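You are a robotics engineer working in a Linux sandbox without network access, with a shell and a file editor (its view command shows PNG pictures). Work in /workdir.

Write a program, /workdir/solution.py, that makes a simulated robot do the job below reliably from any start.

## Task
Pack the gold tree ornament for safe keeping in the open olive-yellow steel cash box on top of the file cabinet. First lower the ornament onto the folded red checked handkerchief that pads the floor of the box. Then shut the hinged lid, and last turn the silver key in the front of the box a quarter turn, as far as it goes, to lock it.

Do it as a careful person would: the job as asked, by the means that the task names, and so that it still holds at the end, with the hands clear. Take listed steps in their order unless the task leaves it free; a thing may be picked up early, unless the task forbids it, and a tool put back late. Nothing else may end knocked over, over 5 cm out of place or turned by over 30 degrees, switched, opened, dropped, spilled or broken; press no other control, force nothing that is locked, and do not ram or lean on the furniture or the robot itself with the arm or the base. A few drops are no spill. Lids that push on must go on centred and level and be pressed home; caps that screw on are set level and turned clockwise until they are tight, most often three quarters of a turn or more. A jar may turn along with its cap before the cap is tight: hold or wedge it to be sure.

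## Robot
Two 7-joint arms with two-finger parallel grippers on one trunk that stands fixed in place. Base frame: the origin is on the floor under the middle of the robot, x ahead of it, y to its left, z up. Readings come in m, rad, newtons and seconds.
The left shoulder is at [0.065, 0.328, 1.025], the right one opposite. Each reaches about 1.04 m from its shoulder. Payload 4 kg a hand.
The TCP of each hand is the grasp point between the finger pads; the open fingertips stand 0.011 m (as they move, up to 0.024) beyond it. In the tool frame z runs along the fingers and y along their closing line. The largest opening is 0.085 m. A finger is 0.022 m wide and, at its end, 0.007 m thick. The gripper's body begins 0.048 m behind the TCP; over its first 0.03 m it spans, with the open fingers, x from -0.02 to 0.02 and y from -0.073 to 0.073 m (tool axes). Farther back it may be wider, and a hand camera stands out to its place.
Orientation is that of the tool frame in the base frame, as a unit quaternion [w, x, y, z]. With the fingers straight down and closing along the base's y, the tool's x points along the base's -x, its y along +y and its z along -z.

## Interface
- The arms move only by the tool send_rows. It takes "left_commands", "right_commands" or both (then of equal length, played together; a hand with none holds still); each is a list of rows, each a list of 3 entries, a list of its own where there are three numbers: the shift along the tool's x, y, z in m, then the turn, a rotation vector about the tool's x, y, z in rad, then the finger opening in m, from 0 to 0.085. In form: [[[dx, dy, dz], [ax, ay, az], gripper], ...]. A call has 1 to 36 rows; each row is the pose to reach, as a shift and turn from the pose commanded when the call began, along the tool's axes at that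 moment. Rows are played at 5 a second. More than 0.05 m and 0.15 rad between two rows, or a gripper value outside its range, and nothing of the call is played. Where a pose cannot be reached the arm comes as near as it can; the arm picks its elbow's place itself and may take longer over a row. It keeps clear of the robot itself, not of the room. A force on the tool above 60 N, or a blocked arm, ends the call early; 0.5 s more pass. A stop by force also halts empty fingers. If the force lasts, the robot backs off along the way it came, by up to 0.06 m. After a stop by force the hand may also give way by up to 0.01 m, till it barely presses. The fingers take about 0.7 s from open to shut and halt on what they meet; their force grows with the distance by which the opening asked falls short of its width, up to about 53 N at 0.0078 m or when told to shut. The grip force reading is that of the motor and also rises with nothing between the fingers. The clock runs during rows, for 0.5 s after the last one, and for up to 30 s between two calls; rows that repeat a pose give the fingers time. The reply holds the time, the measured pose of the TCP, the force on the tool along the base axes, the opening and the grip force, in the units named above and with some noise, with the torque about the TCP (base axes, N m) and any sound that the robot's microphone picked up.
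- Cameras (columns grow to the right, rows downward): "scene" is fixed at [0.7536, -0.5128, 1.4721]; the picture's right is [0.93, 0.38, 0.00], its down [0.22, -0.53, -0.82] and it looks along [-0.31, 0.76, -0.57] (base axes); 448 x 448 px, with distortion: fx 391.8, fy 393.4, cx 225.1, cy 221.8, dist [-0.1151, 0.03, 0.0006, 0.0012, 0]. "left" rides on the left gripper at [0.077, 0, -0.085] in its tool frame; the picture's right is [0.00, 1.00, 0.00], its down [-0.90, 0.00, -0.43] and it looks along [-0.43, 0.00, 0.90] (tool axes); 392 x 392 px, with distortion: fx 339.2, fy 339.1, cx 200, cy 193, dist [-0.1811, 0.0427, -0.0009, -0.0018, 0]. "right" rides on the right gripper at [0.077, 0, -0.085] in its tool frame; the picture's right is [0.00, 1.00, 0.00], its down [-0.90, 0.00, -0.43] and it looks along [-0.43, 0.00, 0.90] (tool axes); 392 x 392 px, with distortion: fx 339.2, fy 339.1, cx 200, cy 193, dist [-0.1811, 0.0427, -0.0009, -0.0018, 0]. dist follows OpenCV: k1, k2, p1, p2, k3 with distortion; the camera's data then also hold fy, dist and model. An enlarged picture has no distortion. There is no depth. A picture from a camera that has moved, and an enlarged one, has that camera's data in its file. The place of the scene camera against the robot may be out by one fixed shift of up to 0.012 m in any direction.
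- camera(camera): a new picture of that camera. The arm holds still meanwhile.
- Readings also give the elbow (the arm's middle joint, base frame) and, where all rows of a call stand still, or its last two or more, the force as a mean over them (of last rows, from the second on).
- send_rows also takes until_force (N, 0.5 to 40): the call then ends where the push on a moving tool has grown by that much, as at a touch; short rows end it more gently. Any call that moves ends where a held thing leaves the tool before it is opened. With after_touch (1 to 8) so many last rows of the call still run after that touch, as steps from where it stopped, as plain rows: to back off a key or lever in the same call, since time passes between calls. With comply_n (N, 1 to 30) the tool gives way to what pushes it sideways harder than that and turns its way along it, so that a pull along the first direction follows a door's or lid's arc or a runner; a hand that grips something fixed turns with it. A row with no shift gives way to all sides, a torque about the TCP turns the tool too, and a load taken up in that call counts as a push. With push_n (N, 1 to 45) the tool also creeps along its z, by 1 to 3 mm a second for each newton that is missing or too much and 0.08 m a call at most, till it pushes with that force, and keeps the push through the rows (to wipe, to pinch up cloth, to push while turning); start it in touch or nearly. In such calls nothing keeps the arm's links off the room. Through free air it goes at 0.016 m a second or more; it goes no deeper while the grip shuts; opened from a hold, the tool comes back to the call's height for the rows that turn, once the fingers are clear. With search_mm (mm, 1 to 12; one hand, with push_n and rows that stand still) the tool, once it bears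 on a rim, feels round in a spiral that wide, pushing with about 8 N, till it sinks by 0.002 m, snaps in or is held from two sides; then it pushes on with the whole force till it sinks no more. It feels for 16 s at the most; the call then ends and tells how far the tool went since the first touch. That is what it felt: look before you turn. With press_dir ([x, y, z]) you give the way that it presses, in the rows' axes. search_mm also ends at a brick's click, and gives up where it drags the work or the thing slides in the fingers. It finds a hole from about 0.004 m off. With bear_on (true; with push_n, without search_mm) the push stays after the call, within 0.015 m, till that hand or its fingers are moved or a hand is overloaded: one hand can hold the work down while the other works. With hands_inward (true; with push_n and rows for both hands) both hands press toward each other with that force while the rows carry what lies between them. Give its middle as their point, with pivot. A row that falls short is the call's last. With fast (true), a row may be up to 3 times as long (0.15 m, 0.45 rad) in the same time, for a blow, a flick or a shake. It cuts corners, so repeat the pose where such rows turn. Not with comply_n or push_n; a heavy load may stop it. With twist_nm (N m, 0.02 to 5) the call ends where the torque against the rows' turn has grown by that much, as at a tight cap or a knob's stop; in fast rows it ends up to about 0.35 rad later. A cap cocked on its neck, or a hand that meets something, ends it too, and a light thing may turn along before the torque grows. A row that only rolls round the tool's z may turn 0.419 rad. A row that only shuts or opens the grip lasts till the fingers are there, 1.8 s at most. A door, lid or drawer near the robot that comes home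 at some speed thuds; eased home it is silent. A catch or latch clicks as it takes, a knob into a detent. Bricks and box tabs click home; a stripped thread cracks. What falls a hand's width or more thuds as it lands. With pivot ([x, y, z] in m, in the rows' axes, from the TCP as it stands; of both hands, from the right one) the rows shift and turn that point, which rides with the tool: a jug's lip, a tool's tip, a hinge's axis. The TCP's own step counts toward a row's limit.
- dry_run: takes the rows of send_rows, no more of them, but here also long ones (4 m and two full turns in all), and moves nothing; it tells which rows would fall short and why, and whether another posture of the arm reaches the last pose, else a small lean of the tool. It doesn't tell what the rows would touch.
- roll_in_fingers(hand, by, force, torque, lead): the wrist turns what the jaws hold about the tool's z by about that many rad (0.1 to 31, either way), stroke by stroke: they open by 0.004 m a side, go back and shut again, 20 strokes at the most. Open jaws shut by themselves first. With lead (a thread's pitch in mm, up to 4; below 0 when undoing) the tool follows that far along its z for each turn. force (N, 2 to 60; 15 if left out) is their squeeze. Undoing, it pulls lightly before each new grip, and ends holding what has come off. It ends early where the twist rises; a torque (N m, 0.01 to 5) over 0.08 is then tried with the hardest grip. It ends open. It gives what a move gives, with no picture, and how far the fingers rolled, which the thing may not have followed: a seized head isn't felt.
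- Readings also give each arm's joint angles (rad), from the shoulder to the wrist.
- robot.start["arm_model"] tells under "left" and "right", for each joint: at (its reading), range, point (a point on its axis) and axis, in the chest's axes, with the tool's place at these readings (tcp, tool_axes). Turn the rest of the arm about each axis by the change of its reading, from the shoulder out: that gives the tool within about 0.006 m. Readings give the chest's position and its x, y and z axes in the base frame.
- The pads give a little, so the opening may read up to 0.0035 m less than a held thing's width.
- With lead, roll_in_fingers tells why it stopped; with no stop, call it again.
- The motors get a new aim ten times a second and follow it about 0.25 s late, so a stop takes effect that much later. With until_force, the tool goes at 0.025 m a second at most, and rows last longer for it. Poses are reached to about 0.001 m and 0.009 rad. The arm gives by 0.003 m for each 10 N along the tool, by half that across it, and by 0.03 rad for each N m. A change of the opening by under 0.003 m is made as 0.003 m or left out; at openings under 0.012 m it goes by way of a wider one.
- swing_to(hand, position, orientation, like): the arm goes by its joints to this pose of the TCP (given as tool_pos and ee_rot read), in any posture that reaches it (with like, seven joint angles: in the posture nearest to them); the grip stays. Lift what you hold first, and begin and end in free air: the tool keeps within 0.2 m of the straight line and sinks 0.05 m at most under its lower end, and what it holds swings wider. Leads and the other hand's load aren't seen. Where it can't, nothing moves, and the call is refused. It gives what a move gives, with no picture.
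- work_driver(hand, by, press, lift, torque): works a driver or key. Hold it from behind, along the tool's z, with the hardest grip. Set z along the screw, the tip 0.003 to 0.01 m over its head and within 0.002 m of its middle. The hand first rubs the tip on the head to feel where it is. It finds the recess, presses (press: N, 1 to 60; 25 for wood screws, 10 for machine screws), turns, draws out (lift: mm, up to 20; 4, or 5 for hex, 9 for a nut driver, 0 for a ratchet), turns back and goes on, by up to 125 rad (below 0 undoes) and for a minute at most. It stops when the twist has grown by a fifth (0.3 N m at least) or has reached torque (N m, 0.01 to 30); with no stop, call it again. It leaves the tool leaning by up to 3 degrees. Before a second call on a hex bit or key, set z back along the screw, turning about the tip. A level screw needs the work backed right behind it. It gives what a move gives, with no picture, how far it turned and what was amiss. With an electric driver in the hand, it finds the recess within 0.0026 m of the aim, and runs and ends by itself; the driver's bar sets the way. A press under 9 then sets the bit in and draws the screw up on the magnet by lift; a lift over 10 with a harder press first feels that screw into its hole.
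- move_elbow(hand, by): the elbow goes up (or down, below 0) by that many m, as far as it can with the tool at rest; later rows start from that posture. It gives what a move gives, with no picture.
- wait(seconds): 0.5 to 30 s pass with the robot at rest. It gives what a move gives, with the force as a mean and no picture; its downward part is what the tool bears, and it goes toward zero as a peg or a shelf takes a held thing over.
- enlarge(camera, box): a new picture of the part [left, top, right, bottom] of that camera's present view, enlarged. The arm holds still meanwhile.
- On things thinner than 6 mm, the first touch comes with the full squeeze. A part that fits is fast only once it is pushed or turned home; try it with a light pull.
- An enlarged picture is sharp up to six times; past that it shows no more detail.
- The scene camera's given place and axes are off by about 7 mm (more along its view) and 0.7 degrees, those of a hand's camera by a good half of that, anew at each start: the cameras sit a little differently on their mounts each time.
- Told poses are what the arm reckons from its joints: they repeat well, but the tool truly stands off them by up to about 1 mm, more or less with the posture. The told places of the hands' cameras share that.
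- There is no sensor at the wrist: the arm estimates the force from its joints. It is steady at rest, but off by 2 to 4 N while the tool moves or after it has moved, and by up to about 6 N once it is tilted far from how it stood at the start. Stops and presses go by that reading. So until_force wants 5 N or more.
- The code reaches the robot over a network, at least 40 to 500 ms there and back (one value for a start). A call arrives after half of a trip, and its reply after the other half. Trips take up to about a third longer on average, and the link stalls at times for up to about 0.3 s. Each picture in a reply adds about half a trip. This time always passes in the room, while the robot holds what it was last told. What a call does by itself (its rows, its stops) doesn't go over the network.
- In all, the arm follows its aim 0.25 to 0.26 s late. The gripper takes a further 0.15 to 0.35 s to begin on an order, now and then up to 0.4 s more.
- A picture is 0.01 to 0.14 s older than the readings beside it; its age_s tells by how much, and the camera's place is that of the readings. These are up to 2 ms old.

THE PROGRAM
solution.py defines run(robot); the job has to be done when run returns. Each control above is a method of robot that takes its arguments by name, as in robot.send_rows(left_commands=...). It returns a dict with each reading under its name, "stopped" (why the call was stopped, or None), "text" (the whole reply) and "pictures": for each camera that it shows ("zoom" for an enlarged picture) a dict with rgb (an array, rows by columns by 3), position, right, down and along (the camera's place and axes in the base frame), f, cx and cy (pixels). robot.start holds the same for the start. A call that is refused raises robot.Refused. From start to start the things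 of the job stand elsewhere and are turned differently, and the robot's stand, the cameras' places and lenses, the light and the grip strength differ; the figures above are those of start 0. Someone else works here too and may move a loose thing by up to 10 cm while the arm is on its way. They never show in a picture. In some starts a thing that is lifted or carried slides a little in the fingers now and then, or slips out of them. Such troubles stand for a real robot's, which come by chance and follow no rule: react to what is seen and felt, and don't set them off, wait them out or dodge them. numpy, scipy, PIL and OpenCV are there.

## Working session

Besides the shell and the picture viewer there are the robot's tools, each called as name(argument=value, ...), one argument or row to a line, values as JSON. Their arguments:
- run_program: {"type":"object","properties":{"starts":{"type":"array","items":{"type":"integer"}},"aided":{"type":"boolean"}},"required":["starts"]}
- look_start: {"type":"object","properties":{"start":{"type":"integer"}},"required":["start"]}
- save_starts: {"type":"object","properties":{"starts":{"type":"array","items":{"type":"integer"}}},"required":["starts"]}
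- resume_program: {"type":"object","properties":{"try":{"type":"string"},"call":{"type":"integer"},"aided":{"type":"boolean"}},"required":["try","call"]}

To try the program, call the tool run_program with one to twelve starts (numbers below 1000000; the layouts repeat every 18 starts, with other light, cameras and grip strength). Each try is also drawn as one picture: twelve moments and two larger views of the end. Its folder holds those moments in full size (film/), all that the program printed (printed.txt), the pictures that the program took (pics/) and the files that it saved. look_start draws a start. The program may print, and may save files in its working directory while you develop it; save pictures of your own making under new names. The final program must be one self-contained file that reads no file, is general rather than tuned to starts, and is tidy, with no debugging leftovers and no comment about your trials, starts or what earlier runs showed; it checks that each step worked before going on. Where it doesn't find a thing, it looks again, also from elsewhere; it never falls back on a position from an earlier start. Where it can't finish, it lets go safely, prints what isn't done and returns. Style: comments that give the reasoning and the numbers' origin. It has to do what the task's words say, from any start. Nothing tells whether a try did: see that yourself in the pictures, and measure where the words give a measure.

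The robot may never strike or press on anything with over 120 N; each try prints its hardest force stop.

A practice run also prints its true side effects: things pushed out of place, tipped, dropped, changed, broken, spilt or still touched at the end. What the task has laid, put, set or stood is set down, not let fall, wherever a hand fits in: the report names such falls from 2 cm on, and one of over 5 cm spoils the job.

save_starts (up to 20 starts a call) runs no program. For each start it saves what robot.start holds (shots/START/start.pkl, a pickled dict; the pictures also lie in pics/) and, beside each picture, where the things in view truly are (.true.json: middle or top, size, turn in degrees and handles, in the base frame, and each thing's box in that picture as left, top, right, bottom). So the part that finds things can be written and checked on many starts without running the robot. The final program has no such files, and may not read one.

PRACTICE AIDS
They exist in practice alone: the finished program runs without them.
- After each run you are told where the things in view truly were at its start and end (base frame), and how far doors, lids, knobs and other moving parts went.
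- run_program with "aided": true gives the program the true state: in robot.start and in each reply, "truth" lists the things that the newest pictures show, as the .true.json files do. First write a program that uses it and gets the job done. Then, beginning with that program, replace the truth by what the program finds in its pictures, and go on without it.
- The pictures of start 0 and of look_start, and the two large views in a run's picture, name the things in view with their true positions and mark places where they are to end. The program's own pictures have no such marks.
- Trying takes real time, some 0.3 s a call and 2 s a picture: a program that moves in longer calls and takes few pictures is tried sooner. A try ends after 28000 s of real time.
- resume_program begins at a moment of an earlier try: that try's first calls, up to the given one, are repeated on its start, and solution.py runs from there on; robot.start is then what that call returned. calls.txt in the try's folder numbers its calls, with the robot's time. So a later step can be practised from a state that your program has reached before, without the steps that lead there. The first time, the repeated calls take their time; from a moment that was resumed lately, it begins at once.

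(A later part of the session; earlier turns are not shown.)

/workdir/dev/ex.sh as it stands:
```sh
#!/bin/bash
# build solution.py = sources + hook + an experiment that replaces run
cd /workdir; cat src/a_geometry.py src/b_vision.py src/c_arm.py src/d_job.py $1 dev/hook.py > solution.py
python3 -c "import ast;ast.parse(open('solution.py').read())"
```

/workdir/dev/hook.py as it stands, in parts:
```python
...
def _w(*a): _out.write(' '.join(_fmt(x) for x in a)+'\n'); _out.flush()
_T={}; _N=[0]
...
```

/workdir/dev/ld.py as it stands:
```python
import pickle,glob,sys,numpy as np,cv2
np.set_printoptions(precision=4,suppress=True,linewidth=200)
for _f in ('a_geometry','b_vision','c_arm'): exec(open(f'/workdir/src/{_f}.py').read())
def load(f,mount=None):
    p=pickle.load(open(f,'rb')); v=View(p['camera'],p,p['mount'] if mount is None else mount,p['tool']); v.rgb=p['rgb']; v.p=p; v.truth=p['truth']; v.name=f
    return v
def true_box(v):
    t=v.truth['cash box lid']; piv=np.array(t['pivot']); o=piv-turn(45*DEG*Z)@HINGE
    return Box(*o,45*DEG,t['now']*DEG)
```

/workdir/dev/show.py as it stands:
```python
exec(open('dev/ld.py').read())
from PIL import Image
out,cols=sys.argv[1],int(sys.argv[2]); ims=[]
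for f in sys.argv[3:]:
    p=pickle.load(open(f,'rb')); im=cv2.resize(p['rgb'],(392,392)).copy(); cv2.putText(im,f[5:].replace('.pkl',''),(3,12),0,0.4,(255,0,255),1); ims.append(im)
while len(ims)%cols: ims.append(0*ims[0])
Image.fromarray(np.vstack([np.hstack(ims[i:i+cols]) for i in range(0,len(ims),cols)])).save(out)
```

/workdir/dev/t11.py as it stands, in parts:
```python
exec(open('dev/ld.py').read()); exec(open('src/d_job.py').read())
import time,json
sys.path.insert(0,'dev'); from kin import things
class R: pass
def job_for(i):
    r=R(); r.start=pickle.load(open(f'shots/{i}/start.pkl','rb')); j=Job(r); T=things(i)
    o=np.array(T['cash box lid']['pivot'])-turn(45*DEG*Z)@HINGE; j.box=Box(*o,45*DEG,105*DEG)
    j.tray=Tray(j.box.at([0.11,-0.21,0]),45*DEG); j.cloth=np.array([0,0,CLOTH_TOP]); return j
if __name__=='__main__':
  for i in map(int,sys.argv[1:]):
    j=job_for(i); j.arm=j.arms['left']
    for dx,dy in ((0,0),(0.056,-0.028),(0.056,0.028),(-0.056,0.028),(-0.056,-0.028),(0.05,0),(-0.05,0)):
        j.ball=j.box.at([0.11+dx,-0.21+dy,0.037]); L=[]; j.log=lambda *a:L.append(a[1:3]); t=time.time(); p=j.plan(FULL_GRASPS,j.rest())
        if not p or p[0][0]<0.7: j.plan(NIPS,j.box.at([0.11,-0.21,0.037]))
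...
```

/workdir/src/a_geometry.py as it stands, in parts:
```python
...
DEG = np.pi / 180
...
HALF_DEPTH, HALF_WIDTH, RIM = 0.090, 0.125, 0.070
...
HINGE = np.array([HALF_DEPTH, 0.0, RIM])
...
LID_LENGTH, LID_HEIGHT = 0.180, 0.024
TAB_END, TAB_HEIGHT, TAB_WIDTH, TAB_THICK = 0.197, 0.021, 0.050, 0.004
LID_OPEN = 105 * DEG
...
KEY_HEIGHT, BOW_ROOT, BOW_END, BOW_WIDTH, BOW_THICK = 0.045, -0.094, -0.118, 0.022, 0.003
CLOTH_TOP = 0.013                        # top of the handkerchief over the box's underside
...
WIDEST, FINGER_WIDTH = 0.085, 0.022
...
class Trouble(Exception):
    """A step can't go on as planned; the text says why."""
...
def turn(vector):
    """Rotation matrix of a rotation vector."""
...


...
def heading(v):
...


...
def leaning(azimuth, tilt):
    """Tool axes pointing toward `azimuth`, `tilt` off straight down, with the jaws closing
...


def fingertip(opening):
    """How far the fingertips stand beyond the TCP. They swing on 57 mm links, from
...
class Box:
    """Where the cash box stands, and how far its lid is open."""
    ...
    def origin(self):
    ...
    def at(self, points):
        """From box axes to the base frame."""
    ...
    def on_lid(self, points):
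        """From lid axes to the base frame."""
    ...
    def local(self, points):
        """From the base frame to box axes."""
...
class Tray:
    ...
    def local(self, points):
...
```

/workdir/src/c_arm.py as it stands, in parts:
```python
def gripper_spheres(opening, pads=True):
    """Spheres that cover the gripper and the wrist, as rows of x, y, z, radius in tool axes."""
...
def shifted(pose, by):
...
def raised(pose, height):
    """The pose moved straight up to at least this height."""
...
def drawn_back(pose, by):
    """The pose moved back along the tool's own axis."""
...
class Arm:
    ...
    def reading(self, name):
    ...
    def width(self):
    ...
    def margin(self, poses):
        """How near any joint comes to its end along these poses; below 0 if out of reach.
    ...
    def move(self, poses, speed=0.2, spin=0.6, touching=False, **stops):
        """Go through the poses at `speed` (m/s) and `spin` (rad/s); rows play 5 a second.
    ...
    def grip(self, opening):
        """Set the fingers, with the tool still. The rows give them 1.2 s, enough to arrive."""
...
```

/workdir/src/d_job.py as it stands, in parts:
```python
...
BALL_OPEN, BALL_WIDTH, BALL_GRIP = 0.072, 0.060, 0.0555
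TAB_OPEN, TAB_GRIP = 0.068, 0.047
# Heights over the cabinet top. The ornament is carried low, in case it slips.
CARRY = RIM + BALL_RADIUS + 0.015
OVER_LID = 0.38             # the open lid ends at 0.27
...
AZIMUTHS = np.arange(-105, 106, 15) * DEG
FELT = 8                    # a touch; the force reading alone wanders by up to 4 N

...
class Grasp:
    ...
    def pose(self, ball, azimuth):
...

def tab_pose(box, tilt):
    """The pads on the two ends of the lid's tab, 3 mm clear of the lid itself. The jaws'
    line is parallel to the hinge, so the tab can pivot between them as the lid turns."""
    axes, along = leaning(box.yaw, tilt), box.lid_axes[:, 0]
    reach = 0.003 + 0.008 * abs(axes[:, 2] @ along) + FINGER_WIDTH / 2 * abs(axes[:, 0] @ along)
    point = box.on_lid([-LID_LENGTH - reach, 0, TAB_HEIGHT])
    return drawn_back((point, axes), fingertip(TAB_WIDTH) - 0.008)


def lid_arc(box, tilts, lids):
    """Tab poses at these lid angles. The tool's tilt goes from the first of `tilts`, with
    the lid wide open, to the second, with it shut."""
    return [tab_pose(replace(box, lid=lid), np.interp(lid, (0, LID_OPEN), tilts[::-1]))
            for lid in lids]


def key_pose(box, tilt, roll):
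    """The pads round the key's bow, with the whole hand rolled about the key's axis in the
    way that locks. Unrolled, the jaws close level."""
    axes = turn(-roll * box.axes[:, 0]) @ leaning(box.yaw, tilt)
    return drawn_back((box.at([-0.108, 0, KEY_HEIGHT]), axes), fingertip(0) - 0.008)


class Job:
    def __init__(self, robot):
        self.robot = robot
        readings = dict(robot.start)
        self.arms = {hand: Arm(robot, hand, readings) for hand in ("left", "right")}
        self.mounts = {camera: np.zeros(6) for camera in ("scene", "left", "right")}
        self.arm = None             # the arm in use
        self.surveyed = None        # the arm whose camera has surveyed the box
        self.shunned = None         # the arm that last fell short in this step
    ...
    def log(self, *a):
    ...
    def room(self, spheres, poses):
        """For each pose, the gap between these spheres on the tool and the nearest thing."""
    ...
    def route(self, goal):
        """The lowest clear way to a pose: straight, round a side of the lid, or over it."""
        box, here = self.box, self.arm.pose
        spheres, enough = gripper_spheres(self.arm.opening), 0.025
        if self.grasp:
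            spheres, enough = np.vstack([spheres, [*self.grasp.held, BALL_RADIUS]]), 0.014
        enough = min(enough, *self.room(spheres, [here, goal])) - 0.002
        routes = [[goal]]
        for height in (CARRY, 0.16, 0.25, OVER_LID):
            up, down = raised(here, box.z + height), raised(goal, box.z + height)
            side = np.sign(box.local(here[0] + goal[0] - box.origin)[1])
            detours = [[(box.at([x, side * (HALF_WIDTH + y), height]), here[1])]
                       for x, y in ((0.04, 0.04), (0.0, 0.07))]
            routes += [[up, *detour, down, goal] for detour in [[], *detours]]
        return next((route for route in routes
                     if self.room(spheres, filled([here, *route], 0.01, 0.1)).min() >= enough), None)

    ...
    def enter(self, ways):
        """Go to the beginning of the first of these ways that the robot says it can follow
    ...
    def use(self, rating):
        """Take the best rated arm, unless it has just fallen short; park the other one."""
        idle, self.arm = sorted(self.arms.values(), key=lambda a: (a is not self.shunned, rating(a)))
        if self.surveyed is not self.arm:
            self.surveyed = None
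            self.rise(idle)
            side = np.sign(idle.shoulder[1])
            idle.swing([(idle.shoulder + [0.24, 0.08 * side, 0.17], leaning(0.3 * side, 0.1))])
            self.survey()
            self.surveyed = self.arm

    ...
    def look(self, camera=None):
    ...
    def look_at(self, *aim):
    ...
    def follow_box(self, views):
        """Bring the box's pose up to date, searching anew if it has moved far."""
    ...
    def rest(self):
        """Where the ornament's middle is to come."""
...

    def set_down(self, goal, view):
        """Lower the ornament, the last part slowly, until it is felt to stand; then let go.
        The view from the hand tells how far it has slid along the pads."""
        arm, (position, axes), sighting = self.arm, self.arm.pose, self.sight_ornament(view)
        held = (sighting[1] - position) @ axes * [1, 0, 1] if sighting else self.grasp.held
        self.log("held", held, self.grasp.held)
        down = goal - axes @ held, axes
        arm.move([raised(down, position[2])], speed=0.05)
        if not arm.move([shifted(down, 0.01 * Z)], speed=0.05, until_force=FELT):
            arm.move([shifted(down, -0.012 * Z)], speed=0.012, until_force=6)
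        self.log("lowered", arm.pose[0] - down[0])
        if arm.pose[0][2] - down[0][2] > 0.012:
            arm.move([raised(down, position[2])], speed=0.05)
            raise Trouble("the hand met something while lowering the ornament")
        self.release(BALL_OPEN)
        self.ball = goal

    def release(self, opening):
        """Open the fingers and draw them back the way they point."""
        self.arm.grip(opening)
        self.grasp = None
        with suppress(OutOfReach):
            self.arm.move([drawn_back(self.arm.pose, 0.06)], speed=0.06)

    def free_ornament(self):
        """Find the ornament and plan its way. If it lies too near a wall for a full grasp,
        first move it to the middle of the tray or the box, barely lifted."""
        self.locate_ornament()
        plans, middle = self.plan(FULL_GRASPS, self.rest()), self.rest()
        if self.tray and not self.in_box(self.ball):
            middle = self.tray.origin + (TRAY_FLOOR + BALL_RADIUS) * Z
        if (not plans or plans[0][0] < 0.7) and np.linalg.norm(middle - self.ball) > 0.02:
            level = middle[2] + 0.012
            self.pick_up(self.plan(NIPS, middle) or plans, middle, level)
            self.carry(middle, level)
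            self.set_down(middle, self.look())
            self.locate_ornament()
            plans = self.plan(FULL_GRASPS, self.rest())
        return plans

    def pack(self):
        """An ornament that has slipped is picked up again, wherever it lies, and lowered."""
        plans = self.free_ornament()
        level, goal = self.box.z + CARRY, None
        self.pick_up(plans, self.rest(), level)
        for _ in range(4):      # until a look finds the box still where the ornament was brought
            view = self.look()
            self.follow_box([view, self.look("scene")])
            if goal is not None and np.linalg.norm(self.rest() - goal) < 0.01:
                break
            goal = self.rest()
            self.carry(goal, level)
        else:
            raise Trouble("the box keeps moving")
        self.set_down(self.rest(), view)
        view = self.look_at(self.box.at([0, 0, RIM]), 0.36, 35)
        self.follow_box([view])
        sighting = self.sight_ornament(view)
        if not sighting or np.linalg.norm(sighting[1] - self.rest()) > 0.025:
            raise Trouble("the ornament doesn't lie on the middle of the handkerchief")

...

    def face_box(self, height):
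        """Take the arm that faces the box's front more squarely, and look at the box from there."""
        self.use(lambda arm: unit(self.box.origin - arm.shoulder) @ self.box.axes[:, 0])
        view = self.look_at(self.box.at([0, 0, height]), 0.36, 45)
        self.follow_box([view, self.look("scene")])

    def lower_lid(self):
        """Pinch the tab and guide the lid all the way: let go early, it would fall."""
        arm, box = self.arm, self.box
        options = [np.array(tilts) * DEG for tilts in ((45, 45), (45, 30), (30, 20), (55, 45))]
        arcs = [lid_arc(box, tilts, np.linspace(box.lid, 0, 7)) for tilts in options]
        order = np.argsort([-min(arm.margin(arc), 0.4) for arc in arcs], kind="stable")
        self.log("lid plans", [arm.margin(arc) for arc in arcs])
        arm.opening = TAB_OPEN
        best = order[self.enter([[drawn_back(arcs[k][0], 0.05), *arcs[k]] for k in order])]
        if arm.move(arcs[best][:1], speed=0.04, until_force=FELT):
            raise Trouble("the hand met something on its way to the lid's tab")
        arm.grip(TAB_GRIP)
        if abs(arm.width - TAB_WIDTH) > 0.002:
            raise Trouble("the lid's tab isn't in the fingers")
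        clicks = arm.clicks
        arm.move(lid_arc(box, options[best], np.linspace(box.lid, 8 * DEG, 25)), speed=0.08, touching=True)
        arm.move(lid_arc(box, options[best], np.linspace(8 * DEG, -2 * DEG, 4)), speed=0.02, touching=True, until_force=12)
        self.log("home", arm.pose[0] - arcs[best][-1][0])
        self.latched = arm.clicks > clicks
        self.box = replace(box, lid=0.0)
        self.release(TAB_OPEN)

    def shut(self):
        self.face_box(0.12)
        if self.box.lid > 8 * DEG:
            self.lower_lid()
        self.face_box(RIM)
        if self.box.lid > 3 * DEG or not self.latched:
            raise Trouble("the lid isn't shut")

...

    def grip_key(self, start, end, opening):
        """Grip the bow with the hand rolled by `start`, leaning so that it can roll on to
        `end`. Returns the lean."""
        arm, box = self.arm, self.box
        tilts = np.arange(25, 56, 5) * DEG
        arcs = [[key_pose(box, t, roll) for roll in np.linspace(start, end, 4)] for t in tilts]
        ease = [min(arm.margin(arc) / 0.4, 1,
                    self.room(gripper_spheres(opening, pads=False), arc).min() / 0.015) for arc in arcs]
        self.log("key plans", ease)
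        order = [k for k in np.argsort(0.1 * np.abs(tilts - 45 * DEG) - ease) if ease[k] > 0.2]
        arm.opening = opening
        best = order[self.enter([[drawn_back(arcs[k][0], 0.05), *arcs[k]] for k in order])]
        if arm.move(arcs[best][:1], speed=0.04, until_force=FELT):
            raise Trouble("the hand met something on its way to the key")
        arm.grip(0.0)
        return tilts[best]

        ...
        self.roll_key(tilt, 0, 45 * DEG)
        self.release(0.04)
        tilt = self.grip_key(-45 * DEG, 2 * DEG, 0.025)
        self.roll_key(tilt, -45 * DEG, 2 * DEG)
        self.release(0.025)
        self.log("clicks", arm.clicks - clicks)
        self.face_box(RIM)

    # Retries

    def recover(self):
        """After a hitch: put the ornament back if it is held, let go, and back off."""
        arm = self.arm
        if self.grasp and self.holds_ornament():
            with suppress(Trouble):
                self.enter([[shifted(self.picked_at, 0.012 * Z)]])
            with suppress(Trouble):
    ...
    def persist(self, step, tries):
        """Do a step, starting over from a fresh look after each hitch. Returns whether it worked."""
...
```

```bash
cd /workdir; python3 - <<'EOF'
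p='src/d_job.py'; s=open(p).read()
old=s[s.index("    def face_box(self, height):"):s.index("    def lower_lid(self):")]
new='''    def face_box(self, height):
        view = self.look_at(self.box.at([0, 0, height]), 0.36, 45)
        self.follow_box([view, self.look("scene")])

    def lid_ease(self, arm):
        """How well the arm follows the lid with each pair of tilts; 1 is well enough."""
        lids = np.linspace(self.box.lid, 0, 7)
        return np.array([min(arm.margin(lid_arc(self.box, tilts, lids)) / 0.35, 1)
                         for tilts in LID_TILTS])

'''
s=s.replace(old,new)
old=s[s.index("        options = [np.array(tilts) * DEG for tilts in ((45, 45)"):s.index("        arm.opening = TAB_OPEN")]
new='''        options = LID_TILTS
        arcs = [lid_arc(box, tilts, np.linspace(box.lid, 0, 7)) for tilts in options]
        order = np.argsort(-self.lid_ease(arm), kind="stable")
        self.log("lid plans", self.lid_ease(arm))
'''
s=s.replace(old,new)
s=s.replace('''    def shut(self):
        self.face_box(0.12)''','''    def shut(self):
        self.use(lambda arm: self.lid_ease(arm).max())
        self.face_box(0.12)''')
old=s[s.index("    def grip_key(self, start, end, opening):"):s.index("    # Retries")]
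new='''    def key_ease(self, arm):
        """How well the arm makes a stroke with each tilt. It is 1 with 0.35 rad left to
        every joint and 15 mm of room round the gripper."""
        spheres = gripper_spheres(KEY_OPEN, pads=False)
        arcs = [key_arc(self.box, tilt, KEY_STROKE) for tilt in KEY_TILTS]
        return np.array([min(arm.margin(arc) / 0.35, self.room(spheres, arc).min() / 0.015, 1)
                         for arc in arcs])

    def grip_key(self, back):
        """Grip the bow with the hand rolled back by this much. Returns the way from there to
        upright, and the angle between bow and pads, which follows from the width."""
        arm, ease = self.arm, self.key_ease(self.arm)
        self.log("key plans", ease)
        arcs = [key_arc(self.box, KEY_TILTS[k], back)
                for k in np.argsort(-ease, kind="stable") if ease[k] > 0.2]
        arm.opening = KEY_OPEN
        arc = arcs[self.enter([[drawn_back(arc[0], 0.04), *arc] for arc in arcs])]
        if arm.move(arc[:1], speed=0.04, until_force=FELT):
            raise Trouble("the hand met something on its way to the key")
        arm.grip(0.0)
        if not BOW_THICK / 2 < arm.width < BOW_WIDTH + 0.003:
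            raise Trouble("the key isn't in the fingers")
        return arc, np.arcsin(np.clip((arm.width - BOW_THICK) / (BOW_WIDTH - BOW_THICK), 0, 1))

    def lock(self):
        """Feel how far the bow is from upright, and turn it by no more than that. The hand
        can't roll back a whole quarter turn, but pads that close aslant on the bow turn it
        the first part of the way themselves."""
        self.use(lambda arm: self.key_ease(arm).max())
        for _ in range(4):
            self.face_box(RIM)
            arc, left = self.grip_key(0)
            self.log("left", left / DEG)
            if left > 5 * DEG:
                self.release(KEY_OPEN)
                arc, slant = self.grip_key(min(left, KEY_STROKE))
                self.log("slant", slant / DEG)
            self.arm.move(arc, spin=0.3, touching=True, twist_nm=1.0)
            self.release(KEY_OPEN)
            if left <= 5 * DEG:
                return self.face_box(RIM)
        raise Trouble("the key doesn't turn all the way")

'''
s=s.replace(old,new)
old=s[s.index("def key_pose(box, tilt, roll):"):s.index("class Job:")]
new='''def key_arc(box, tilt, back):
    """The pads round the key's bow, as the whole hand rolls about the key's axis in the way
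    that locks: from `back` short of upright to 2 degrees past it, for the arm's give."""
    poses = []
    for roll in np.linspace(-back, 2 * DEG, 6):
        axes = turn(-roll * box.axes[:, 0]) @ leaning(box.yaw, tilt)
        poses.append(drawn_back((box.at([-0.108, 0, KEY_HEIGHT]), axes), fingertip(0) - 0.008))
    return poses


'''
s=s.replace(old,new)
s=s.replace("TAB_OPEN, TAB_GRIP = 0.068, 0.047\n","TAB_OPEN, TAB_GRIP = 0.068, 0.047\nKEY_OPEN = 0.034\n")
s=s.replace("FELT = 8 ","LID_TILTS = np.array([(45, 45), (45, 30), (55, 45), (30, 20)]) * DEG\nKEY_TILTS = np.array([45, 40, 50, 35, 55, 30]) * DEG\nKEY_STROKE = 50 * DEG\nFELT = 8 ")
s=s.replace("key=lambda a: (a is not self.shunned, rating(a)))","key=lambda arm: (\n            arm is not self.shunned, rating(arm) + 0.1 * (arm is self.surveyed)))")
# set_down by feel
old=s[s.index("    def set_down(self, goal, view):"):s.index("    def release(self, opening):")]
new='''    def set_down(self, goal):
        """Lower the ornament, the last part slowly, until it is felt to stand; then let go.
        It may touch up to 25 mm early, if it has slid toward the fingertips."""
        arm, start = self.arm, self.arm.pose
        down = goal - start[1] @ self.grasp.held, start[1]
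        arm.move([raised(down, start[0][2])], speed=0.05)
        arm.move([shifted(down, 0.01 * Z)], speed=0.05, until_force=FELT)
        arm.move([shifted(down, -0.012 * Z)], speed=0.012, until_force=6)
        self.log("lowered", arm.pose[0] - down[0])
        if arm.pose[0][2] - down[0][2] > 0.025:
            arm.move([start], speed=0.05)
            raise Trouble("the hand met something while lowering the ornament")
        self.release(BALL_OPEN)
        self.ball = goal

'''
s=s.replace(old,new)
s=s.replace("self.set_down(middle, self.look())","self.set_down(middle)").replace("self.set_down(self.rest(), view)","self.set_down(self.rest())")
s=s.replace('''            view = self.look()
            self.follow_box([view, self.look("scene")])
            if goal is not None''','''            self.follow_box([self.look(), self.look("scene")])
            if goal is not None''')
open(p,'w').write(s)
EOF
cat > dev/e2.py <<'EOF'

def _resume(robot):
    job=Job(robot); job.look('scene')
    t=_T['cash box lid']; job.box=Box(*(np.array(t['pivot'])-turn(45*DEG*Z)@HINGE),45*DEG,t['now']*DEG)
    return job
def run(robot):
    job=_resume(robot); job.latched=True
    job.persist(job.lock,2)
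EOF
dev/ex.sh dev/e2.py
```

```text
(no output)
```

resume_program(
  try="010_start5",
  call=75,
  aided=true,
)

```text
start 5: the program ran to its end; ended at 165 s after 43 calls; force stops 0; side effects: none; picture: runs/011_start5/film.png
truly, at the start (base frame, m): tree ornament middle [0.67, 0.034, 0.77], turned -135.0 degrees; folded handkerchief middle [0.444, 0.105, 0.741], turned -135.0 degrees; cash box lid middle [0.54, 0.2, 0.886], turned to 105.0 degrees (shut 0.0, open 105.0); cash box key middle [0.372, 0.033, 0.778], turned to 90.0 degrees (shut 0.0, open 90.0); cash box middle [0.444, 0.105, 0.768], turned -45.0 degrees
truly, at the end (base frame, m): cash box lid middle [0.441, 0.102, 0.826], turned to -0.0 degrees (shut 0.0, open 105.0); cash box key middle [0.37, 0.031, 0.778], turned to 90.0 degrees (shut 0.0, open 90.0); cash box middle [0.442, 0.103, 0.768], turned -45.0 degrees; clear tray middle [0.67, 0.034, 0.757], turned -45.0 degrees; writing pad middle [0.644, -0.01, 0.735], turned -45.0 degrees
truly, parts that move: cash box lid turns from 0 (shut) to 105 (open) degrees: 105 at the start, -0 to 105 on the way, -0 at the end; cash box key turns from 0 (shut) to 90 (open) degrees: 90 at the start, 90 to 90 on the way, 90 at the end
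lock: the right arm has no clear way there
lock: the left arm has no clear way there
```

```bash
cd /workdir; cut -c1-300 runs/011_start5/log.txt | head -40
```

```text
   pic 00_scene
   send_ l t116 F [-0.2, -1.4, 2.6] T [0.11, 0.11, -0.12] w 0.0852 0 q [-0.3,-0.2,0.0,1.6,-0.0,1.7,0.1] ez 1.44
      TRUE ball [0.443,0.101,0.775] tilt 0 hinge [0.506,0.166,0.803] [-0.71,0.71] lid -0.0 key 90.0
   swing l t117 F [-0.3, -1.5, 2.6] T [0.12, 0.11, -0.12] w 0.0852 0 q [-0.3,-0.2,0.0,1.6,-0.0,1.7,0.1] ez 1.44
   send_ r t118 F [-0.6, -1.4, -1.1] T [0.2, -0.08, -0.11] w 0.0852 0 q [1.0,0.3,0.1,1.4,0.1,1.0,-0.4] ez 1.43
   swing r t120 F [-0.3, -2.1, 0.1] T [0.15, -0.06, 0.03] w 0.0852 0 q [0.9,0.4,0.0,1.2,-0.0,1.2,0.0] ez 1.42
   send_ r t123 F [-0.1, -1.6, 0.0] T [0.27, 0.04, -0.11] w 0.0852 0 q [0.9,0.3,-0.2,1.3,0.2,1.2,0.9] ez 1.42
   pic 01_right
   send_ r t126 F [-1.8, -1.3, -0.4] T [0.14, -0.16, -0.09] w 0.0852 0 q [0.8,0.3,-0.0,1.3,0.0,1.1,0.0] ez 1.43
   pic 02_right
   send_ r t130 F [-0.2, -1.3, -1.2] T [0.12, 0.13, -0.01] w 0.0852 0 q [0.8,0.3,0.2,1.3,-0.2,1.2,-0.8] ez 1.42
   pic 03_right
   pic 04_scene
shares (0.839 0.657 0.727 0.671) 0.000
survey [0.0034 0.0010 0.0048 0.0011 0.0050 -0.0001] ERR hinge [-0.7, 1.0, 1.4] yaw -0.06 lid 0.20
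   send_ r t133 F [0.7, -1.1, 0.3] T [0.08, 0.05, 0.0] w 0.0852 0 q [0.8,0.4,-0.1,1.4,0.0,1.0,-0.0] ez 1.41
   pic 05_right
   pic 06_scene
shares (0.847 0.671) 0.000
refit ERR hinge [-0.9, 0.5, 1.4] yaw 0.03 lid 1.11
key plans [0.0064 0.1916 -2.857 0.4005 -2.857 0.2924]
fresh posture
   send_ r t135 F [1.0, -1.5, -1.2] T [0.15, 0.15, -0.07] w 0.0343 0 q [0.8,0.4,-0.1,1.2,0.0,1.2,-0.0] ez 1.42
   swing r t136 F [-0.3, -0.4, -0.3] T [0.01, -0.11, -0.06] w 0.0343 0 q [0.8,0.4,0.0,1.2,-0.0,1.2,0.0] ez 1.41
TROUBLE the right arm has no clear way there
   send_ r t138 F [-0.6, -0.4, -0.3] T [0.01, -0.12, -0.07] w 0.0464 0 q [0.8,0.4,0.0,1.2,-0.0,1.2,0.0] ez 1.41
   send_ r t140 F [-0.6, -1.8, -0.7] T [0.3, -0.05, -0.19] w 0.0464 0 q [0.8,0.3,0.0,1.1,-0.0,1.3,0.0] ez 1.42
   send_ r t141 F [-0.6, -1.8, -0.7] T [0.31, -0.07, -0.18] w 0.0464 0 q [0.8,0.3,0.0,1.1,-0.0,1.3,0.0] ez 1.42
   swing r t144 F [1.1, -0.3, -0.1] T [0.22, 0.25, -0.05] w 0.0464 0 q [-0.3,-0.2,0.0,1.6,-0.0,1.7,0.0] ez 1.44
   send_ l t145 F [0.5, -2.2, 2.5] T [0.22, 0.1, -0.05] w 0.0852 0 q [-0.3,-0.2,0.0,1.6,-0.0,1.7,0.1] ez 1.44
   swing l t149 F [1.0, -0.6, 1.7] T [-0.03, 0.27, -0.08] w 0.0852 0 q [0.5,0.3,-0.1,1.3,0.0,1.4,-0.0] ez 1.42
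   send_ l t152 F [0.6, -4.2, 2.4] T [0.56, 0.04, 0.03] w 0.0852 0 q [0.4,0.3,0.3,1.2,-0.1,1.5,-0.8] ez 1.42
   pic 07_left
   send_ l t155 F [1.7, -1.1, 1.8] T [0.21, 0.3, -0.06] w 0.0852 0 q [0.5,0.3,0.0,1.2,-0.0,1.4,0.0] ez 1.42
   pic 08_left
   send_ l t158 F [1.5, -1.9, 1.7] T [0.34, 0.33, -0.08] w 0.0852 0 q [0.5,0.3,-0.2,1.2,0.1,1.5,0.9] ez 1.42
   pic 09_left
   pic 10_scene
shares (0.552 0.854 0.826 0.671) 0.000
survey [0.0035 -0.0020 -0.0050 0.0017 -0.0004 -0.0004] ERR hinge [-1.9, -0.2, 3.2] yaw 0.24 lid 0.23
```

```bash
cd /workdir; python3 - <<'EOF'
p='src/d_job.py'; s=open(p).read()
s=s.replace("[[drawn_back(arc[0], 0.04), *arc] for arc in arcs]","[[drawn_back(arc[0], 0.07), *arc] for arc in arcs]")
s=s.replace("        enough = min(enough, *self.room(spheres, [here, goal])) - 0.002\n","""        at_ends = self.room(spheres, [here, goal]).min()
        enough = min(enough, 0.75 * at_ends, at_ends - 0.002)
""")
open(p,'w').write(s)
EOF
dev/ex.sh dev/e2.py
```

```text
(no output)
```

resume_program(
  try="010_start5",
  call=75,
  aided=true,
)

```text
start 5: the program ran to its end; ended at 185 s after 47 calls; force stops 0; side effects: none; picture: runs/012_start5/film.png
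truly, at the start (base frame, m): tree ornament middle [0.67, 0.034, 0.77], turned -135.0 degrees; folded handkerchief middle [0.444, 0.105, 0.741], turned -135.0 degrees; cash box lid middle [0.54, 0.2, 0.886], turned to 105.0 degrees (shut 0.0, open 105.0); cash box key middle [0.372, 0.033, 0.778], turned to 90.0 degrees (shut 0.0, open 90.0); cash box middle [0.444, 0.105, 0.768], turned -45.0 degrees
truly, at the end (base frame, m): cash box lid middle [0.441, 0.102, 0.826], turned to -0.0 degrees (shut 0.0, open 105.0); cash box key middle [0.37, 0.032, 0.778], turned to 0.0 degrees (shut 0.0, open 90.0); cash box middle [0.442, 0.103, 0.768], turned -45.0 degrees; clear tray middle [0.67, 0.034, 0.757], turned -45.0 degrees; writing pad middle [0.644, -0.01, 0.735], turned -45.0 degrees
truly, parts that move: cash box lid turns from 0 (shut) to 105 (open) degrees: 105 at the start, -0 to 105 on the way, -0 at the end; cash box key turns from 0 (shut) to 90 (open) degrees: 90 at the start, -0 to 90 on the way, 0 at the end
```

```bash
cd /workdir; cut -c1-330 runs/012_start5/log.txt | tail -n +19 | head -60
```

```text
shares (0.854 0.671) 0.000
refit
key plans [0.0063 0.1915 -2.857 0.4005 -2.857 0.2928]
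   send_ r t136 F [-0.6, -1.2, -0.6] T [0.22, -0.14, 0.05] w 0.0343 0 q [1.1,0.4,0.3,2.5,0.1,-0.4,-0.2] ez 1.41
   send_ r t140 F [-1.0, -3.0, -0.9] T [0.3, -0.23, 0.17] w 0.0343 0 q [1.1,0.7,0.2,2.4,0.1,-0.5,-0.2] ez 1.36
   send_ r t142 F [1.1, -4.1, -1.5] T [0.38, -0.37, -0.03] w 0.0219 56 q [1.1,0.7,0.2,2.4,0.1,-0.5,-0.2] ez 1.36
left 84.119
   send_ r t144 F [-0.9, -2.1, -1.5] T [0.29, -0.23, 0.09] w 0.0343 0 q [1.1,0.7,0.2,2.4,0.1,-0.5,-0.2] ez 1.36
   send_ r t146 F [0.0, -1.6, -1.7] T [0.22, -0.1, 0.01] w 0.0343 0 q [1.1,0.5,0.2,2.5,0.1,-0.4,-0.2] ez 1.40
key plans [0.0063 0.1915 -2.857 0.4005 -2.857 0.2928]
   send_ r t149 F [-1.3, -3.2, 0.1] T [0.06, 0.07, -0.17] w 0.0343 0 q [-0.2,0.9,-0.4,2.3,1.6,-0.7,-1.1] ez 1.29
   send_ r t152 F [-1.3, -2.3, -1.0] T [0.19, -0.06, -0.07] w 0.0343 0 q [-0.1,1.0,-0.4,2.2,1.3,-0.7,-0.9] ez 1.24
   send_ r t155 F [-0.7, -3.8, -0.6] T [0.11, -0.2, -0.33] w 0.0027 51 q [-0.1,1.0,-0.4,2.2,1.3,-0.7,-0.9] ez 1.24
      TRUE hinge [0.505,0.166,0.803] [-0.71,0.71] lid -0.0 key 49.6
slant 0.000
   send_ r t160 F [-0.3, -3.8, -1.9] T [1.14, -0.02, -0.15] w 0.0032 52 q [1.1,0.7,0.2,2.4,0.0,-0.5,-0.2] ez 1.36 heard: click
      TRUE hinge [0.506,0.166,0.803] [-0.71,0.71] lid -0.0 key -0.0
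   send_ r t162 F [-0.4, -2.3, -1.6] T [0.32, -0.28, 0.07] w 0.0340 0 q [1.1,0.7,0.2,2.4,0.0,-0.5,-0.2] ez 1.36
      TRUE hinge [0.506,0.166,0.803] [-0.71,0.71] lid -0.0 key 0.0
   send_ r t164 F [-0.1, -2.3, -1.0] T [0.26, -0.03, -0.05] w 0.0340 0 q [1.2,0.5,0.3,2.5,-0.0,-0.4,-0.1] ez 1.40
   send_ r t167 F [0.7, -1.1, 0.0] T [0.02, 0.13, 0.05] w 0.0852 0 q [0.9,0.4,0.1,1.4,-0.1,1.0,0.1] ez 1.42
   pic 07_right
   pic 08_scene
shares (0.856 0.671) 0.000
refit
key plans [0.0071 0.1924 -2.857 0.4013 -2.857 0.2914]
   send_ r t170 F [-0.3, -1.8, -1.3] T [0.28, -0.03, 0.18] w 0.0343 0 q [1.1,0.4,0.2,2.5,-0.0,-0.4,-0.1] ez 1.41
   send_ r t174 F [0.9, -2.1, -1.1] T [0.17, -0.03, 0.25] w 0.0343 0 q [1.0,0.7,0.1,2.4,-0.0,-0.5,-0.1] ez 1.36
   send_ r t176 F [-1.6, -5.1, -0.7] T [0.24, -0.05, 0.11] w 0.0027 51 q [1.0,0.7,0.1,2.4,-0.0,-0.5,-0.1] ez 1.36
      TRUE hinge [0.506,0.166,0.803] [-0.71,0.71] lid -0.0 key -0.0
left 0.000
   send_ r t178 F [-1.7, -5.6, -0.3] T [0.42, 0.35, -0.09] w 0.0032 51 q [1.0,0.7,0.1,2.4,-0.0,-0.5,-0.1] ez 1.36
      TRUE hinge [0.506,0.167,0.803] [-0.71,0.71] lid -0.0 key -0.0
   send_ r t180 F [0.7, -2.2, -0.9] T [0.21, -0.04, 0.18] w 0.0340 0 q [1.1,0.7,0.2,2.4,-0.0,-0.5,-0.1] ez 1.36
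      TRUE hinge [0.506,0.167,0.803] [-0.71,0.71] lid -0.0 key 0.0
   send_ r t182 F [-0.1, -1.8, -0.4] T [0.19, 0.0, -0.1] w 0.0340 0 q [1.1,0.5,0.2,2.5,-0.1,-0.4,-0.1] ez 1.40
   send_ r t185 F [-0.4, -1.5, 0.0] T [0.07, -0.06, -0.09] w 0.0852 0 q [1.0,0.4,0.2,1.4,-0.1,1.0,0.1] ez 1.42
   pic 09_right
   pic 10_scene
shares (0.860 0.643) 0.000
refit
```

```bash
cd /workdir; cat > dev/res.py <<'EOF'

def _resume(robot):
    job=Job(robot); job.look('scene')
    t=_T['cash box lid']; job.box=Box(*(np.array(t['pivot'])-turn(45*DEG*Z)@HINGE),45*DEG,t['now']*DEG)
    job.cloth=np.array([0,0,CLOTH_TOP])
    return job
def _tb():
    t=_T['cash box lid']; yaw=heading(np.array(t['axis']))-90*DEG
    return Box(*(np.array(t['pivot'])-turn(yaw*Z)@HINGE),yaw,t['now']*DEG)
EOF
cat dev/res.py > dev/e3.py; cat >> dev/e3.py <<'EOF'
def run(robot):
    job=_resume(robot); arm=job.arm=job.arms['right']; box=job.box; tilts=np.array([55,45])*DEG
    arm.opening=TAB_OPEN
    arc=lid_arc(box,tilts,np.linspace(box.lid,0,15))
    job.enter([[drawn_back(arc[0],0.05),*arc]]); arm.move(arc[:1],speed=0.04); job.look(); arm.grip(TAB_GRIP)
    for lid,p in zip(np.linspace(box.lid,0,15),arc[:-1]):
        arm.move([p],speed=0.08,touching=True); tb=_tb(); pos,ax=arm.pose
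        tip=(tb.on_lid([-0.190,0,TAB_HEIGHT])-pos)@ax; plan=(replace(box,lid=lid).on_lid([-0.190,0,TAB_HEIGHT])-p[0])@p[1]
        _w('STEP %.0f true %.1f'%(lid/DEG,tb.lid/DEG),'box',np.round(box.local(tb.origin)*1e3,1).tolist(),'tab in tool',np.round(tip*1e3,1).tolist(),'planned',np.round(plan*1e3,1).tolist(),'tool err',np.round((pos-p[0])@box.axes*1e3,1).tolist(),'F',np.round(np.array(arm.reading('contact_force'))@box.axes,1).tolist())
    job.look(); job.look('scene')
EOF
dev/ex.sh dev/e3.py; grep -n "lid plans" -B8 runs/010_start13/log.txt | cut -c1-100; sed -n 58,68p runs/010_start13/calls.txt
```

```text
83-   pic 22_scene
84-shares (0.710 0.850 0.714 0.790) 0.000
85-survey [0.0010 -0.0007 0.0045 0.0015 -0.0042 -0.0050] ERR hinge [0.0, 0.1, -0.6] yaw 0.28 lid 0.2
86-   send_ r t96 F [0.3, 0.7, 2.4] T [-0.13, 0.65, -0.03] w 0.0852 0 q [0.7,0.4,0.0,1.6,-0.0,0.4,0.
87-   pic 23_right
88-   pic 24_scene
89-shares (0.851 0.832) 0.000
90-refit ERR hinge [0.2, 0.8, -0.8] yaw 0.30 lid 0.08
91:lid plans (-1.000 -1.000 -1.000 0.614)
58 92.8 s camera
59 93.0 s camera
60 93.5 s dry_run
61 96.5 s send_rows
62 96.6 s camera
63 96.8 s camera
64 97.0 s dry_run
65 99.2 s send_rows
66 102.0 s send_rows
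67 104.4 s send_rows
68 110.2 s send_rows
```

resume_program(
  try="010_start13",
  call=63,
  aided=true,
)

```text
start 13: the program ran to its end; ended at 121 s after 22 calls; force stops 0; side effects: cash box lid is still touched; cash box lid does not stay where it was left; picture: runs/013_start13/film.png
truly, at the start (base frame, m): tree ornament middle [0.884, 0.106, 0.77], turned -135.0 degrees; folded handkerchief middle [0.658, 0.177, 0.741], turned -135.0 degrees; cash box lid middle [0.753, 0.272, 0.886], turned to 105.0 degrees (shut 0.0, open 105.0); cash box key middle [0.586, 0.105, 0.778], turned to 90.0 degrees (shut 0.0, open 90.0)
truly, at the end (base frame, m): tree ornament middle [0.654, 0.165, 0.775], turned -119.0 degrees; folded handkerchief middle [0.65, 0.171, 0.741], turned -135.0 degrees; cash box lid middle [0.65, 0.171, 0.83], turned to 2.8 degrees (shut 0.0, open 105.0); cash box key middle [0.579, 0.099, 0.778], turned to 90.0 degrees (shut 0.0, open 90.0); cash box middle [0.65, 0.171, 0.768], turned -45.0 degrees; writing pad middle [0.858, 0.062, 0.735], turned -45.0 degrees; clear tray middle [0.884, 0.106, 0.757], turned -45.0 degrees; file cabinet top drawer top [0.746, 0.159, 0.733], turned -135.0 degrees
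truly, parts that move: cash box lid turns from 0 (shut) to 105 (open) degrees: 105 at the start, 2.8 to 105 on the way, 2.8 at the end; cash box key turns from 0 (shut) to 90 (open) degrees: 90 at the start, 90 to 90 on the way, 90 at the end
```

```bash
cd /workdir; grep STEP runs/013_start13/log.txt; python3 dev/show.py dev/m.png 3 runs/013_start13/0[123]*.pkl
```

```text
STEP 105 true 105.0 box (0.000 -0.600 0.000) tab in tool (-5.600 0.100 14.100) planned (-5.700 0.000 14.800) tool err (0.400 0.600 -0.600) F (2.100 -2.800 0.400)
STEP 98 true 96.8 box (0.700 0.100 0.000) tab in tool (-6.300 -0.600 14.100) planned (-5.700 0.000 15.800) tool err (0.100 0.400 0.000) F (1.800 -0.500 1.400)
STEP 90 true 88.9 box (0.700 0.100 0.000) tab in tool (-6.600 -0.500 13.600) planned (-5.300 -0.000 16.700) tool err (0.200 0.200 -0.500) F (1.800 -1.000 0.700)
STEP 82 true 80.8 box (0.700 0.100 0.000) tab in tool (-7.400 -0.500 13.200) planned (-4.600 -0.000 17.300) tool err (-0.100 0.100 -0.500) F (3.200 -1.800 1.700)
STEP 75 true 72.7 box (0.700 0.100 0.000) tab in tool (-8.300 -0.600 12.800) planned (-3.600 0.000 17.500) tool err (-0.300 -0.200 -0.600) F (2.600 -0.900 1.100)
STEP 68 true 64.8 box (0.700 0.100 0.000) tab in tool (-9.300 -0.400 12.500) planned (-2.600 -0.000 17.400) tool err (-0.000 -0.300 -0.500) F (-0.700 -3.400 3.500)
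STEP 60 true 56.5 box (0.700 0.100 0.000) tab in tool (-10.500 -0.700 12.600) planned (-1.500 -0.000 16.800) tool err (-1.000 -0.600 -0.800) F (-0.600 -2.100 3.400)
STEP 52 true 48.8 box (0.700 0.100 0.000) tab in tool (-11.400 -0.200 12.500) planned (-0.700 -0.000 15.900) tool err (-0.200 -0.400 -0.600) F (0.000 -2.400 2.400)
STEP 45 true 40.9 box (0.700 0.100 0.000) tab in tool (-12.200 -0.200 12.600) planned (-0.100 -0.000 14.500) tool err (-0.500 -0.500 -1.100) F (-0.500 -2.300 3.200)
STEP 37 true 33.1 box (0.000 -0.600 0.000) tab in tool (-13.500 0.700 12.700) planned (0.100 -0.000 14.500) tool err (0.500 -0.400 -1.900) F (2.900 -2.800 -1.800)
STEP 30 true 26.0 box (-2.100 0.100 0.000) tab in tool (-14.200 0.700 13.500) planned (0.700 0.000 15.800) tool err (1.900 0.100 -1.500) F (4.900 -1.400 -4.200)
STEP 22 true 18.5 box (-5.700 1.400 0.000) tab in tool (-15.200 -0.900 13.900) planned (1.500 0.000 16.800) tool err (1.700 0.400 -1.600) F (3.200 -2.800 -0.700)
STEP 15 true 10.7 box (-7.800 0.100 0.000) tab in tool (-15.800 0.600 15.200) planned (2.500 0.000 17.400) tool err (1.500 -0.100 -1.800) F (0.900 -0.900 -0.500)
STEP 7 true 2.9 box (-9.200 0.100 0.000) tab in tool (-15.700 0.600 16.400) planned (3.600 0.000 17.500) tool err (1.900 -0.100 -2.000) F (2.800 -1.800 -0.700)
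```

View /workdir/dev/m.png

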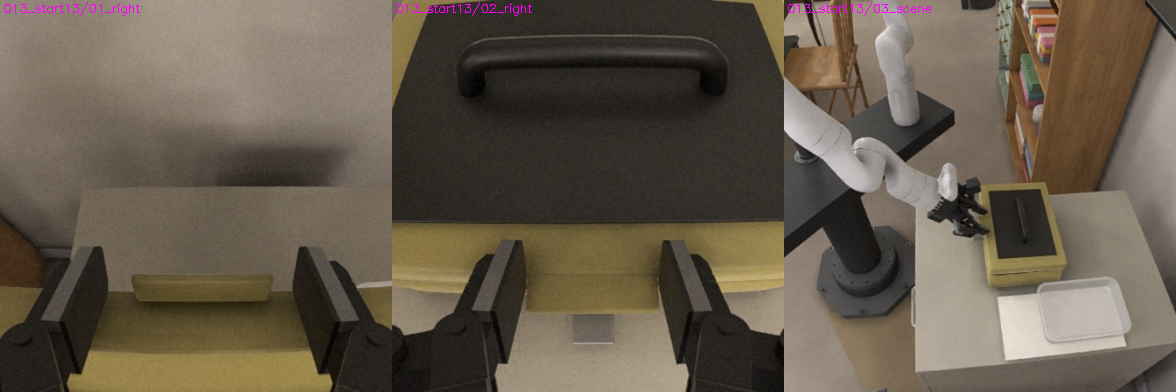

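```bash
cd /workdir; python3 - <<'EOF'
p='src/d_job.py'; s=open(p).read()
old=s[s.index("def tab_pose(box, tilt):"):s.index("def key_arc(box, tilt, back):")]
new='''def lid_arc(box, tilts, lids):
    """The pads on the two ends of the lid's tab, at these lid angles. The jaws' line is
    parallel to the hinge, so the tab can pivot between them as the lid turns; it does so
    where it passes the pads' edge. That spot is kept in the middle of the fingertips, and
    their corners 2.5 mm off the lid. The tool's tilt goes from the first of `tilts` to the
    second as the lid shuts."""
    reach = 0.0025 + 0.003 + FINGER_WIDTH / 2 * abs(np.cos(box.lid + tilts[0]))
    poses = []
    for lid in lids:
        pivot = replace(box, lid=lid).on_lid([-LID_LENGTH - reach, 0, TAB_HEIGHT])
        axes = leaning(box.yaw, np.interp(lid, (0, LID_OPEN), tilts[::-1]))
        poses.append(drawn_back((pivot, axes), fingertip(TAB_WIDTH) - 0.003))
    return poses


'''
s=s.replace(old,new)
s=s.replace("LID_TILTS = np.array([(45, 45), (45, 30), (55, 45), (30, 20)]) * DEG","LID_TILTS = np.array([(10, 45), (10, 35), (20, 45), (20, 35), (10, 25), (20, 25)]) * DEG")
open(p,'w').write(s)
EOF
cat > dev/t19.py <<'EOF'
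exec(open('dev/t11.py').read().split("if __name__")[0])
rows=[]
for i in range(18):
    j=job_for(i); rows.append((np.linalg.norm(j.box.origin[:2]),i,j))
for _,i,j in sorted(rows,key=lambda r:r[0]):
    o='%2d (%.2f %.2f)'%(i,j.box.x,j.box.y)
    for h in ('left','right'):
        o+=' | '+h[0]+' lid '+' '.join('%4.1f'%x for x in j.lid_ease(j.arms[h]))
    print(o)
EOF
python3 dev/t19.py; sed -i "s/job.arms\['right'\]; box=job.box; tilts=np.array(\[55,45\])/job.arms['left']; box=job.box; tilts=np.array([10,45])/" dev/e3.py; dev/ex.sh dev/e3.py; sed -n 40,50p runs/010_start13/calls.txt
```

```text
 5 (0.44 0.10) | l lid  0.5  0.9  0.2  0.7  1.0  1.0 | r lid -2.9 -2.9  0.0  0.5 -2.9  1.0
 2 (0.46 0.12) | l lid  0.6  1.0  0.4  0.8  1.0  1.0 | r lid -2.9 -2.9  0.2  0.7 -2.9  1.0
 9 (0.49 0.08) | l lid  0.6  1.0  0.4  0.9  1.0  1.0 | r lid -2.9 -2.9  0.2  0.6 -2.9  1.0
 6 (0.49 0.15) | l lid  0.8  1.0  0.6  1.0  1.0  1.0 | r lid -2.9 -2.9  0.2  0.2 -2.9  0.2
16 (0.51 0.10) | l lid  0.7  1.0  0.6  1.0  1.0  1.0 | r lid -2.9 -2.9  0.4  0.9 -2.9  1.0
17 (0.51 0.10) | l lid  0.7  1.0  0.6  1.0  1.0  1.0 | r lid -2.9 -2.9  0.4  0.9 -2.9  1.0
 1 (0.51 0.17) | l lid  1.0  1.0  0.8  1.0  1.0  1.0 | r lid -2.9 -2.9 -2.9 -2.9 -2.9 -2.9
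14 (0.53 0.19) | l lid  1.0  1.0  0.9  1.0  1.0  1.0 | r lid -2.9 -2.9 -2.9 -2.9 -2.9 -2.9
15 (0.55 0.14) | l lid  1.0  1.0  0.9  1.0  1.0  1.0 | r lid -2.9 -2.9 -2.9 -2.9 -2.9 -2.9
 8 (0.57 0.16) | l lid  1.0  1.0  1.0  1.0  1.0  1.0 | r lid -2.9 -2.9 -2.9 -2.9 -2.9 -2.9
 4 (0.56 0.22) | l lid  1.0  1.0  1.0  1.0  1.0  1.0 | r lid -2.9 -2.9 -2.9 -2.9 -2.9 -2.9
 0 (0.59 0.18) | l lid  1.0  1.0  1.0  1.0  1.0  1.0 | r lid -2.9 -2.9 -2.9 -2.9 -2.9 -2.9
12 (0.63 0.14) | l lid  1.0  1.0  1.0  1.0  1.0  1.0 | r lid -2.9 -2.9 -2.9 -2.9 -2.9 -2.9
 3 (0.61 0.20) | l lid  1.0  1.0  1.0  1.0  1.0  1.0 | r lid -2.9 -2.9 -2.9 -2.9 -2.9 -2.9
13 (0.66 0.18) | l lid  0.6  0.6  1.0  1.0  0.6  1.0 | r lid -2.9 -2.9 -2.9 -2.9 -2.9 -2.9
10 (0.67 0.19) | l lid -2.9 -2.9  1.0  1.0 -2.9  1.0 | r lid -2.9 -2.9 -2.9 -2.9 -2.9 -2.9
11 (0.67 0.19) | l lid -2.9 -2.9  1.0  1.0 -2.9  1.0 | r lid -2.9 -2.9 -2.9 -2.9 -2.9 -2.9
 7 (0.66 0.25) | l lid  0.5  0.5  1.0  1.0  0.5  1.0 | r lid -2.9 -2.9 -2.9 -2.9 -2.9 -2.9
40 67.7 s send_rows
41 69.9 s send_rows
42 71.9 s send_rows
43 72.0 s dry_run
44 74.2 s send_rows
45 74.3 s camera
46 75.7 s send_rows
47 78.3 s swing_to
48 79.3 s send_rows
49 82.8 s swing_to
50 82.9 s dry_run
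```

resume_program(
  try="010_start13",
  call=45,
  aided=true,
)

```text
start 13: the program crashed; ended at 77 s after 5 calls; force stops 0; side effects: none; picture: runs/014_start13/film.png
truly, at the start (base frame, m): tree ornament middle [0.884, 0.106, 0.77], turned -135.0 degrees; folded handkerchief middle [0.658, 0.177, 0.741], turned -135.0 degrees; cash box lid middle [0.753, 0.272, 0.886], turned to 105.0 degrees (shut 0.0, open 105.0); cash box key middle [0.586, 0.105, 0.778], turned to 90.0 degrees (shut 0.0, open 90.0)
truly, at the end (base frame, m): tree ornament middle [0.661, 0.17, 0.775], turned -119.0 degrees; folded handkerchief middle [0.658, 0.177, 0.741], turned -135.0 degrees; cash box lid middle [0.753, 0.272, 0.886], turned to 105.0 degrees (shut 0.0, open 105.0); cash box key middle [0.586, 0.105, 0.778], turned to 90.0 degrees (shut 0.0, open 90.0); cash box middle [0.658, 0.177, 0.768], turned -45.0 degrees
truly, parts that move: cash box lid turns from 0 (shut) to 105 (open) degrees: 105 at the start, 105 to 105 on the way, 105 at the end; cash box key turns from 0 (shut) to 90 (open) degrees: 90 at the start, 90 to 90 on the way, 90 at the end
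Traceback (most recent call last):
  File "solution.py", line 1423, in run
    _run(_Rb(robot))
    ~~~~^^^^^^^^^^^^
  File "solution.py", line 1361, in run
    job.enter([[drawn_back(arc[0],0.05),*arc]]); arm.move(arc[:1],speed=0.04); job.look(); arm.grip(TAB_GRIP)
    ~~~~~~~~~^^^^^^^^^^^^^^^^^^^^^^^^^^^^^^^^^^
  File "solution.py", line 926, in enter
    raise OutOfReach(f"the {self.arm.hand} arm has no clear way there")
<run_path>.OutOfReach: the left arm has no clear way there
```

```bash
cd /workdir; grep "STEP\|dry\|fresh" runs/014_start13/log.txt; python3 dev/show.py dev/m.png 3 runs/014_start13/0[123]*.pkl
```

```text
   dry left hand would fall short: row 1 (row 1: joint 4 at its end (1 is at the shoulder); short by 0.007 m and 0.035 rad; another posture of the arm reache
fresh posture
   dry left hand would fall short: row 1 (row 1: joint 4 at its end (1 is at the shoulder); short by 0.007 m and 0.035 rad; another posture of the arm reacheTraceback (most recent call last):
  File "/workdir/dev/show.py", line 5, in <module>
    p=pickle.load(open(f,'rb')); im=cv2.resize(p['rgb'],(392,392)).copy(); cv2.putText(im,f[5:].replace('.pkl',''),(3,12),0,0.4,(255,0,255),1); ims.append(im)
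                  ~~~~^^^^^^^^
FileNotFoundError: [Errno 2] No such file or directory: 'runs/014_start13/0[123]*.pkl'
```

View /workdir/dev/m.png

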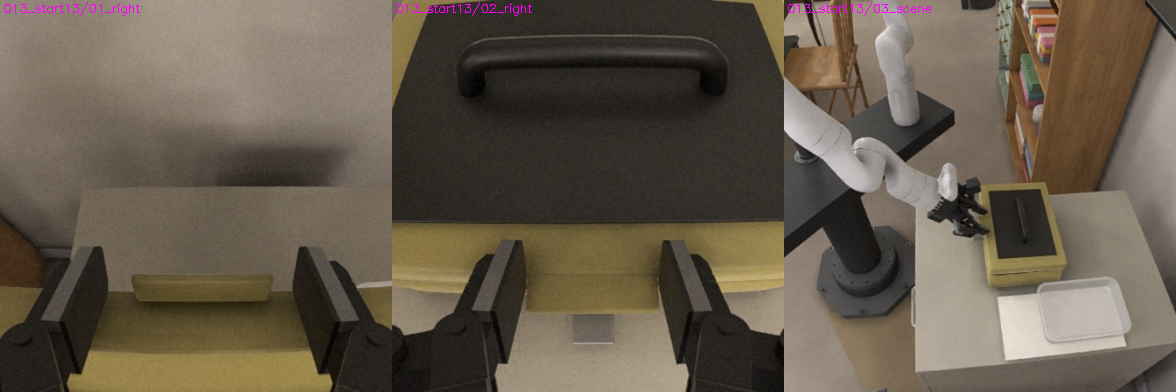

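```bash
cd /workdir; sed -i "s/np.array(\[10,45\])/np.array([20,45])/" dev/e3.py; dev/ex.sh dev/e3.py
```

```text
(no output)
```

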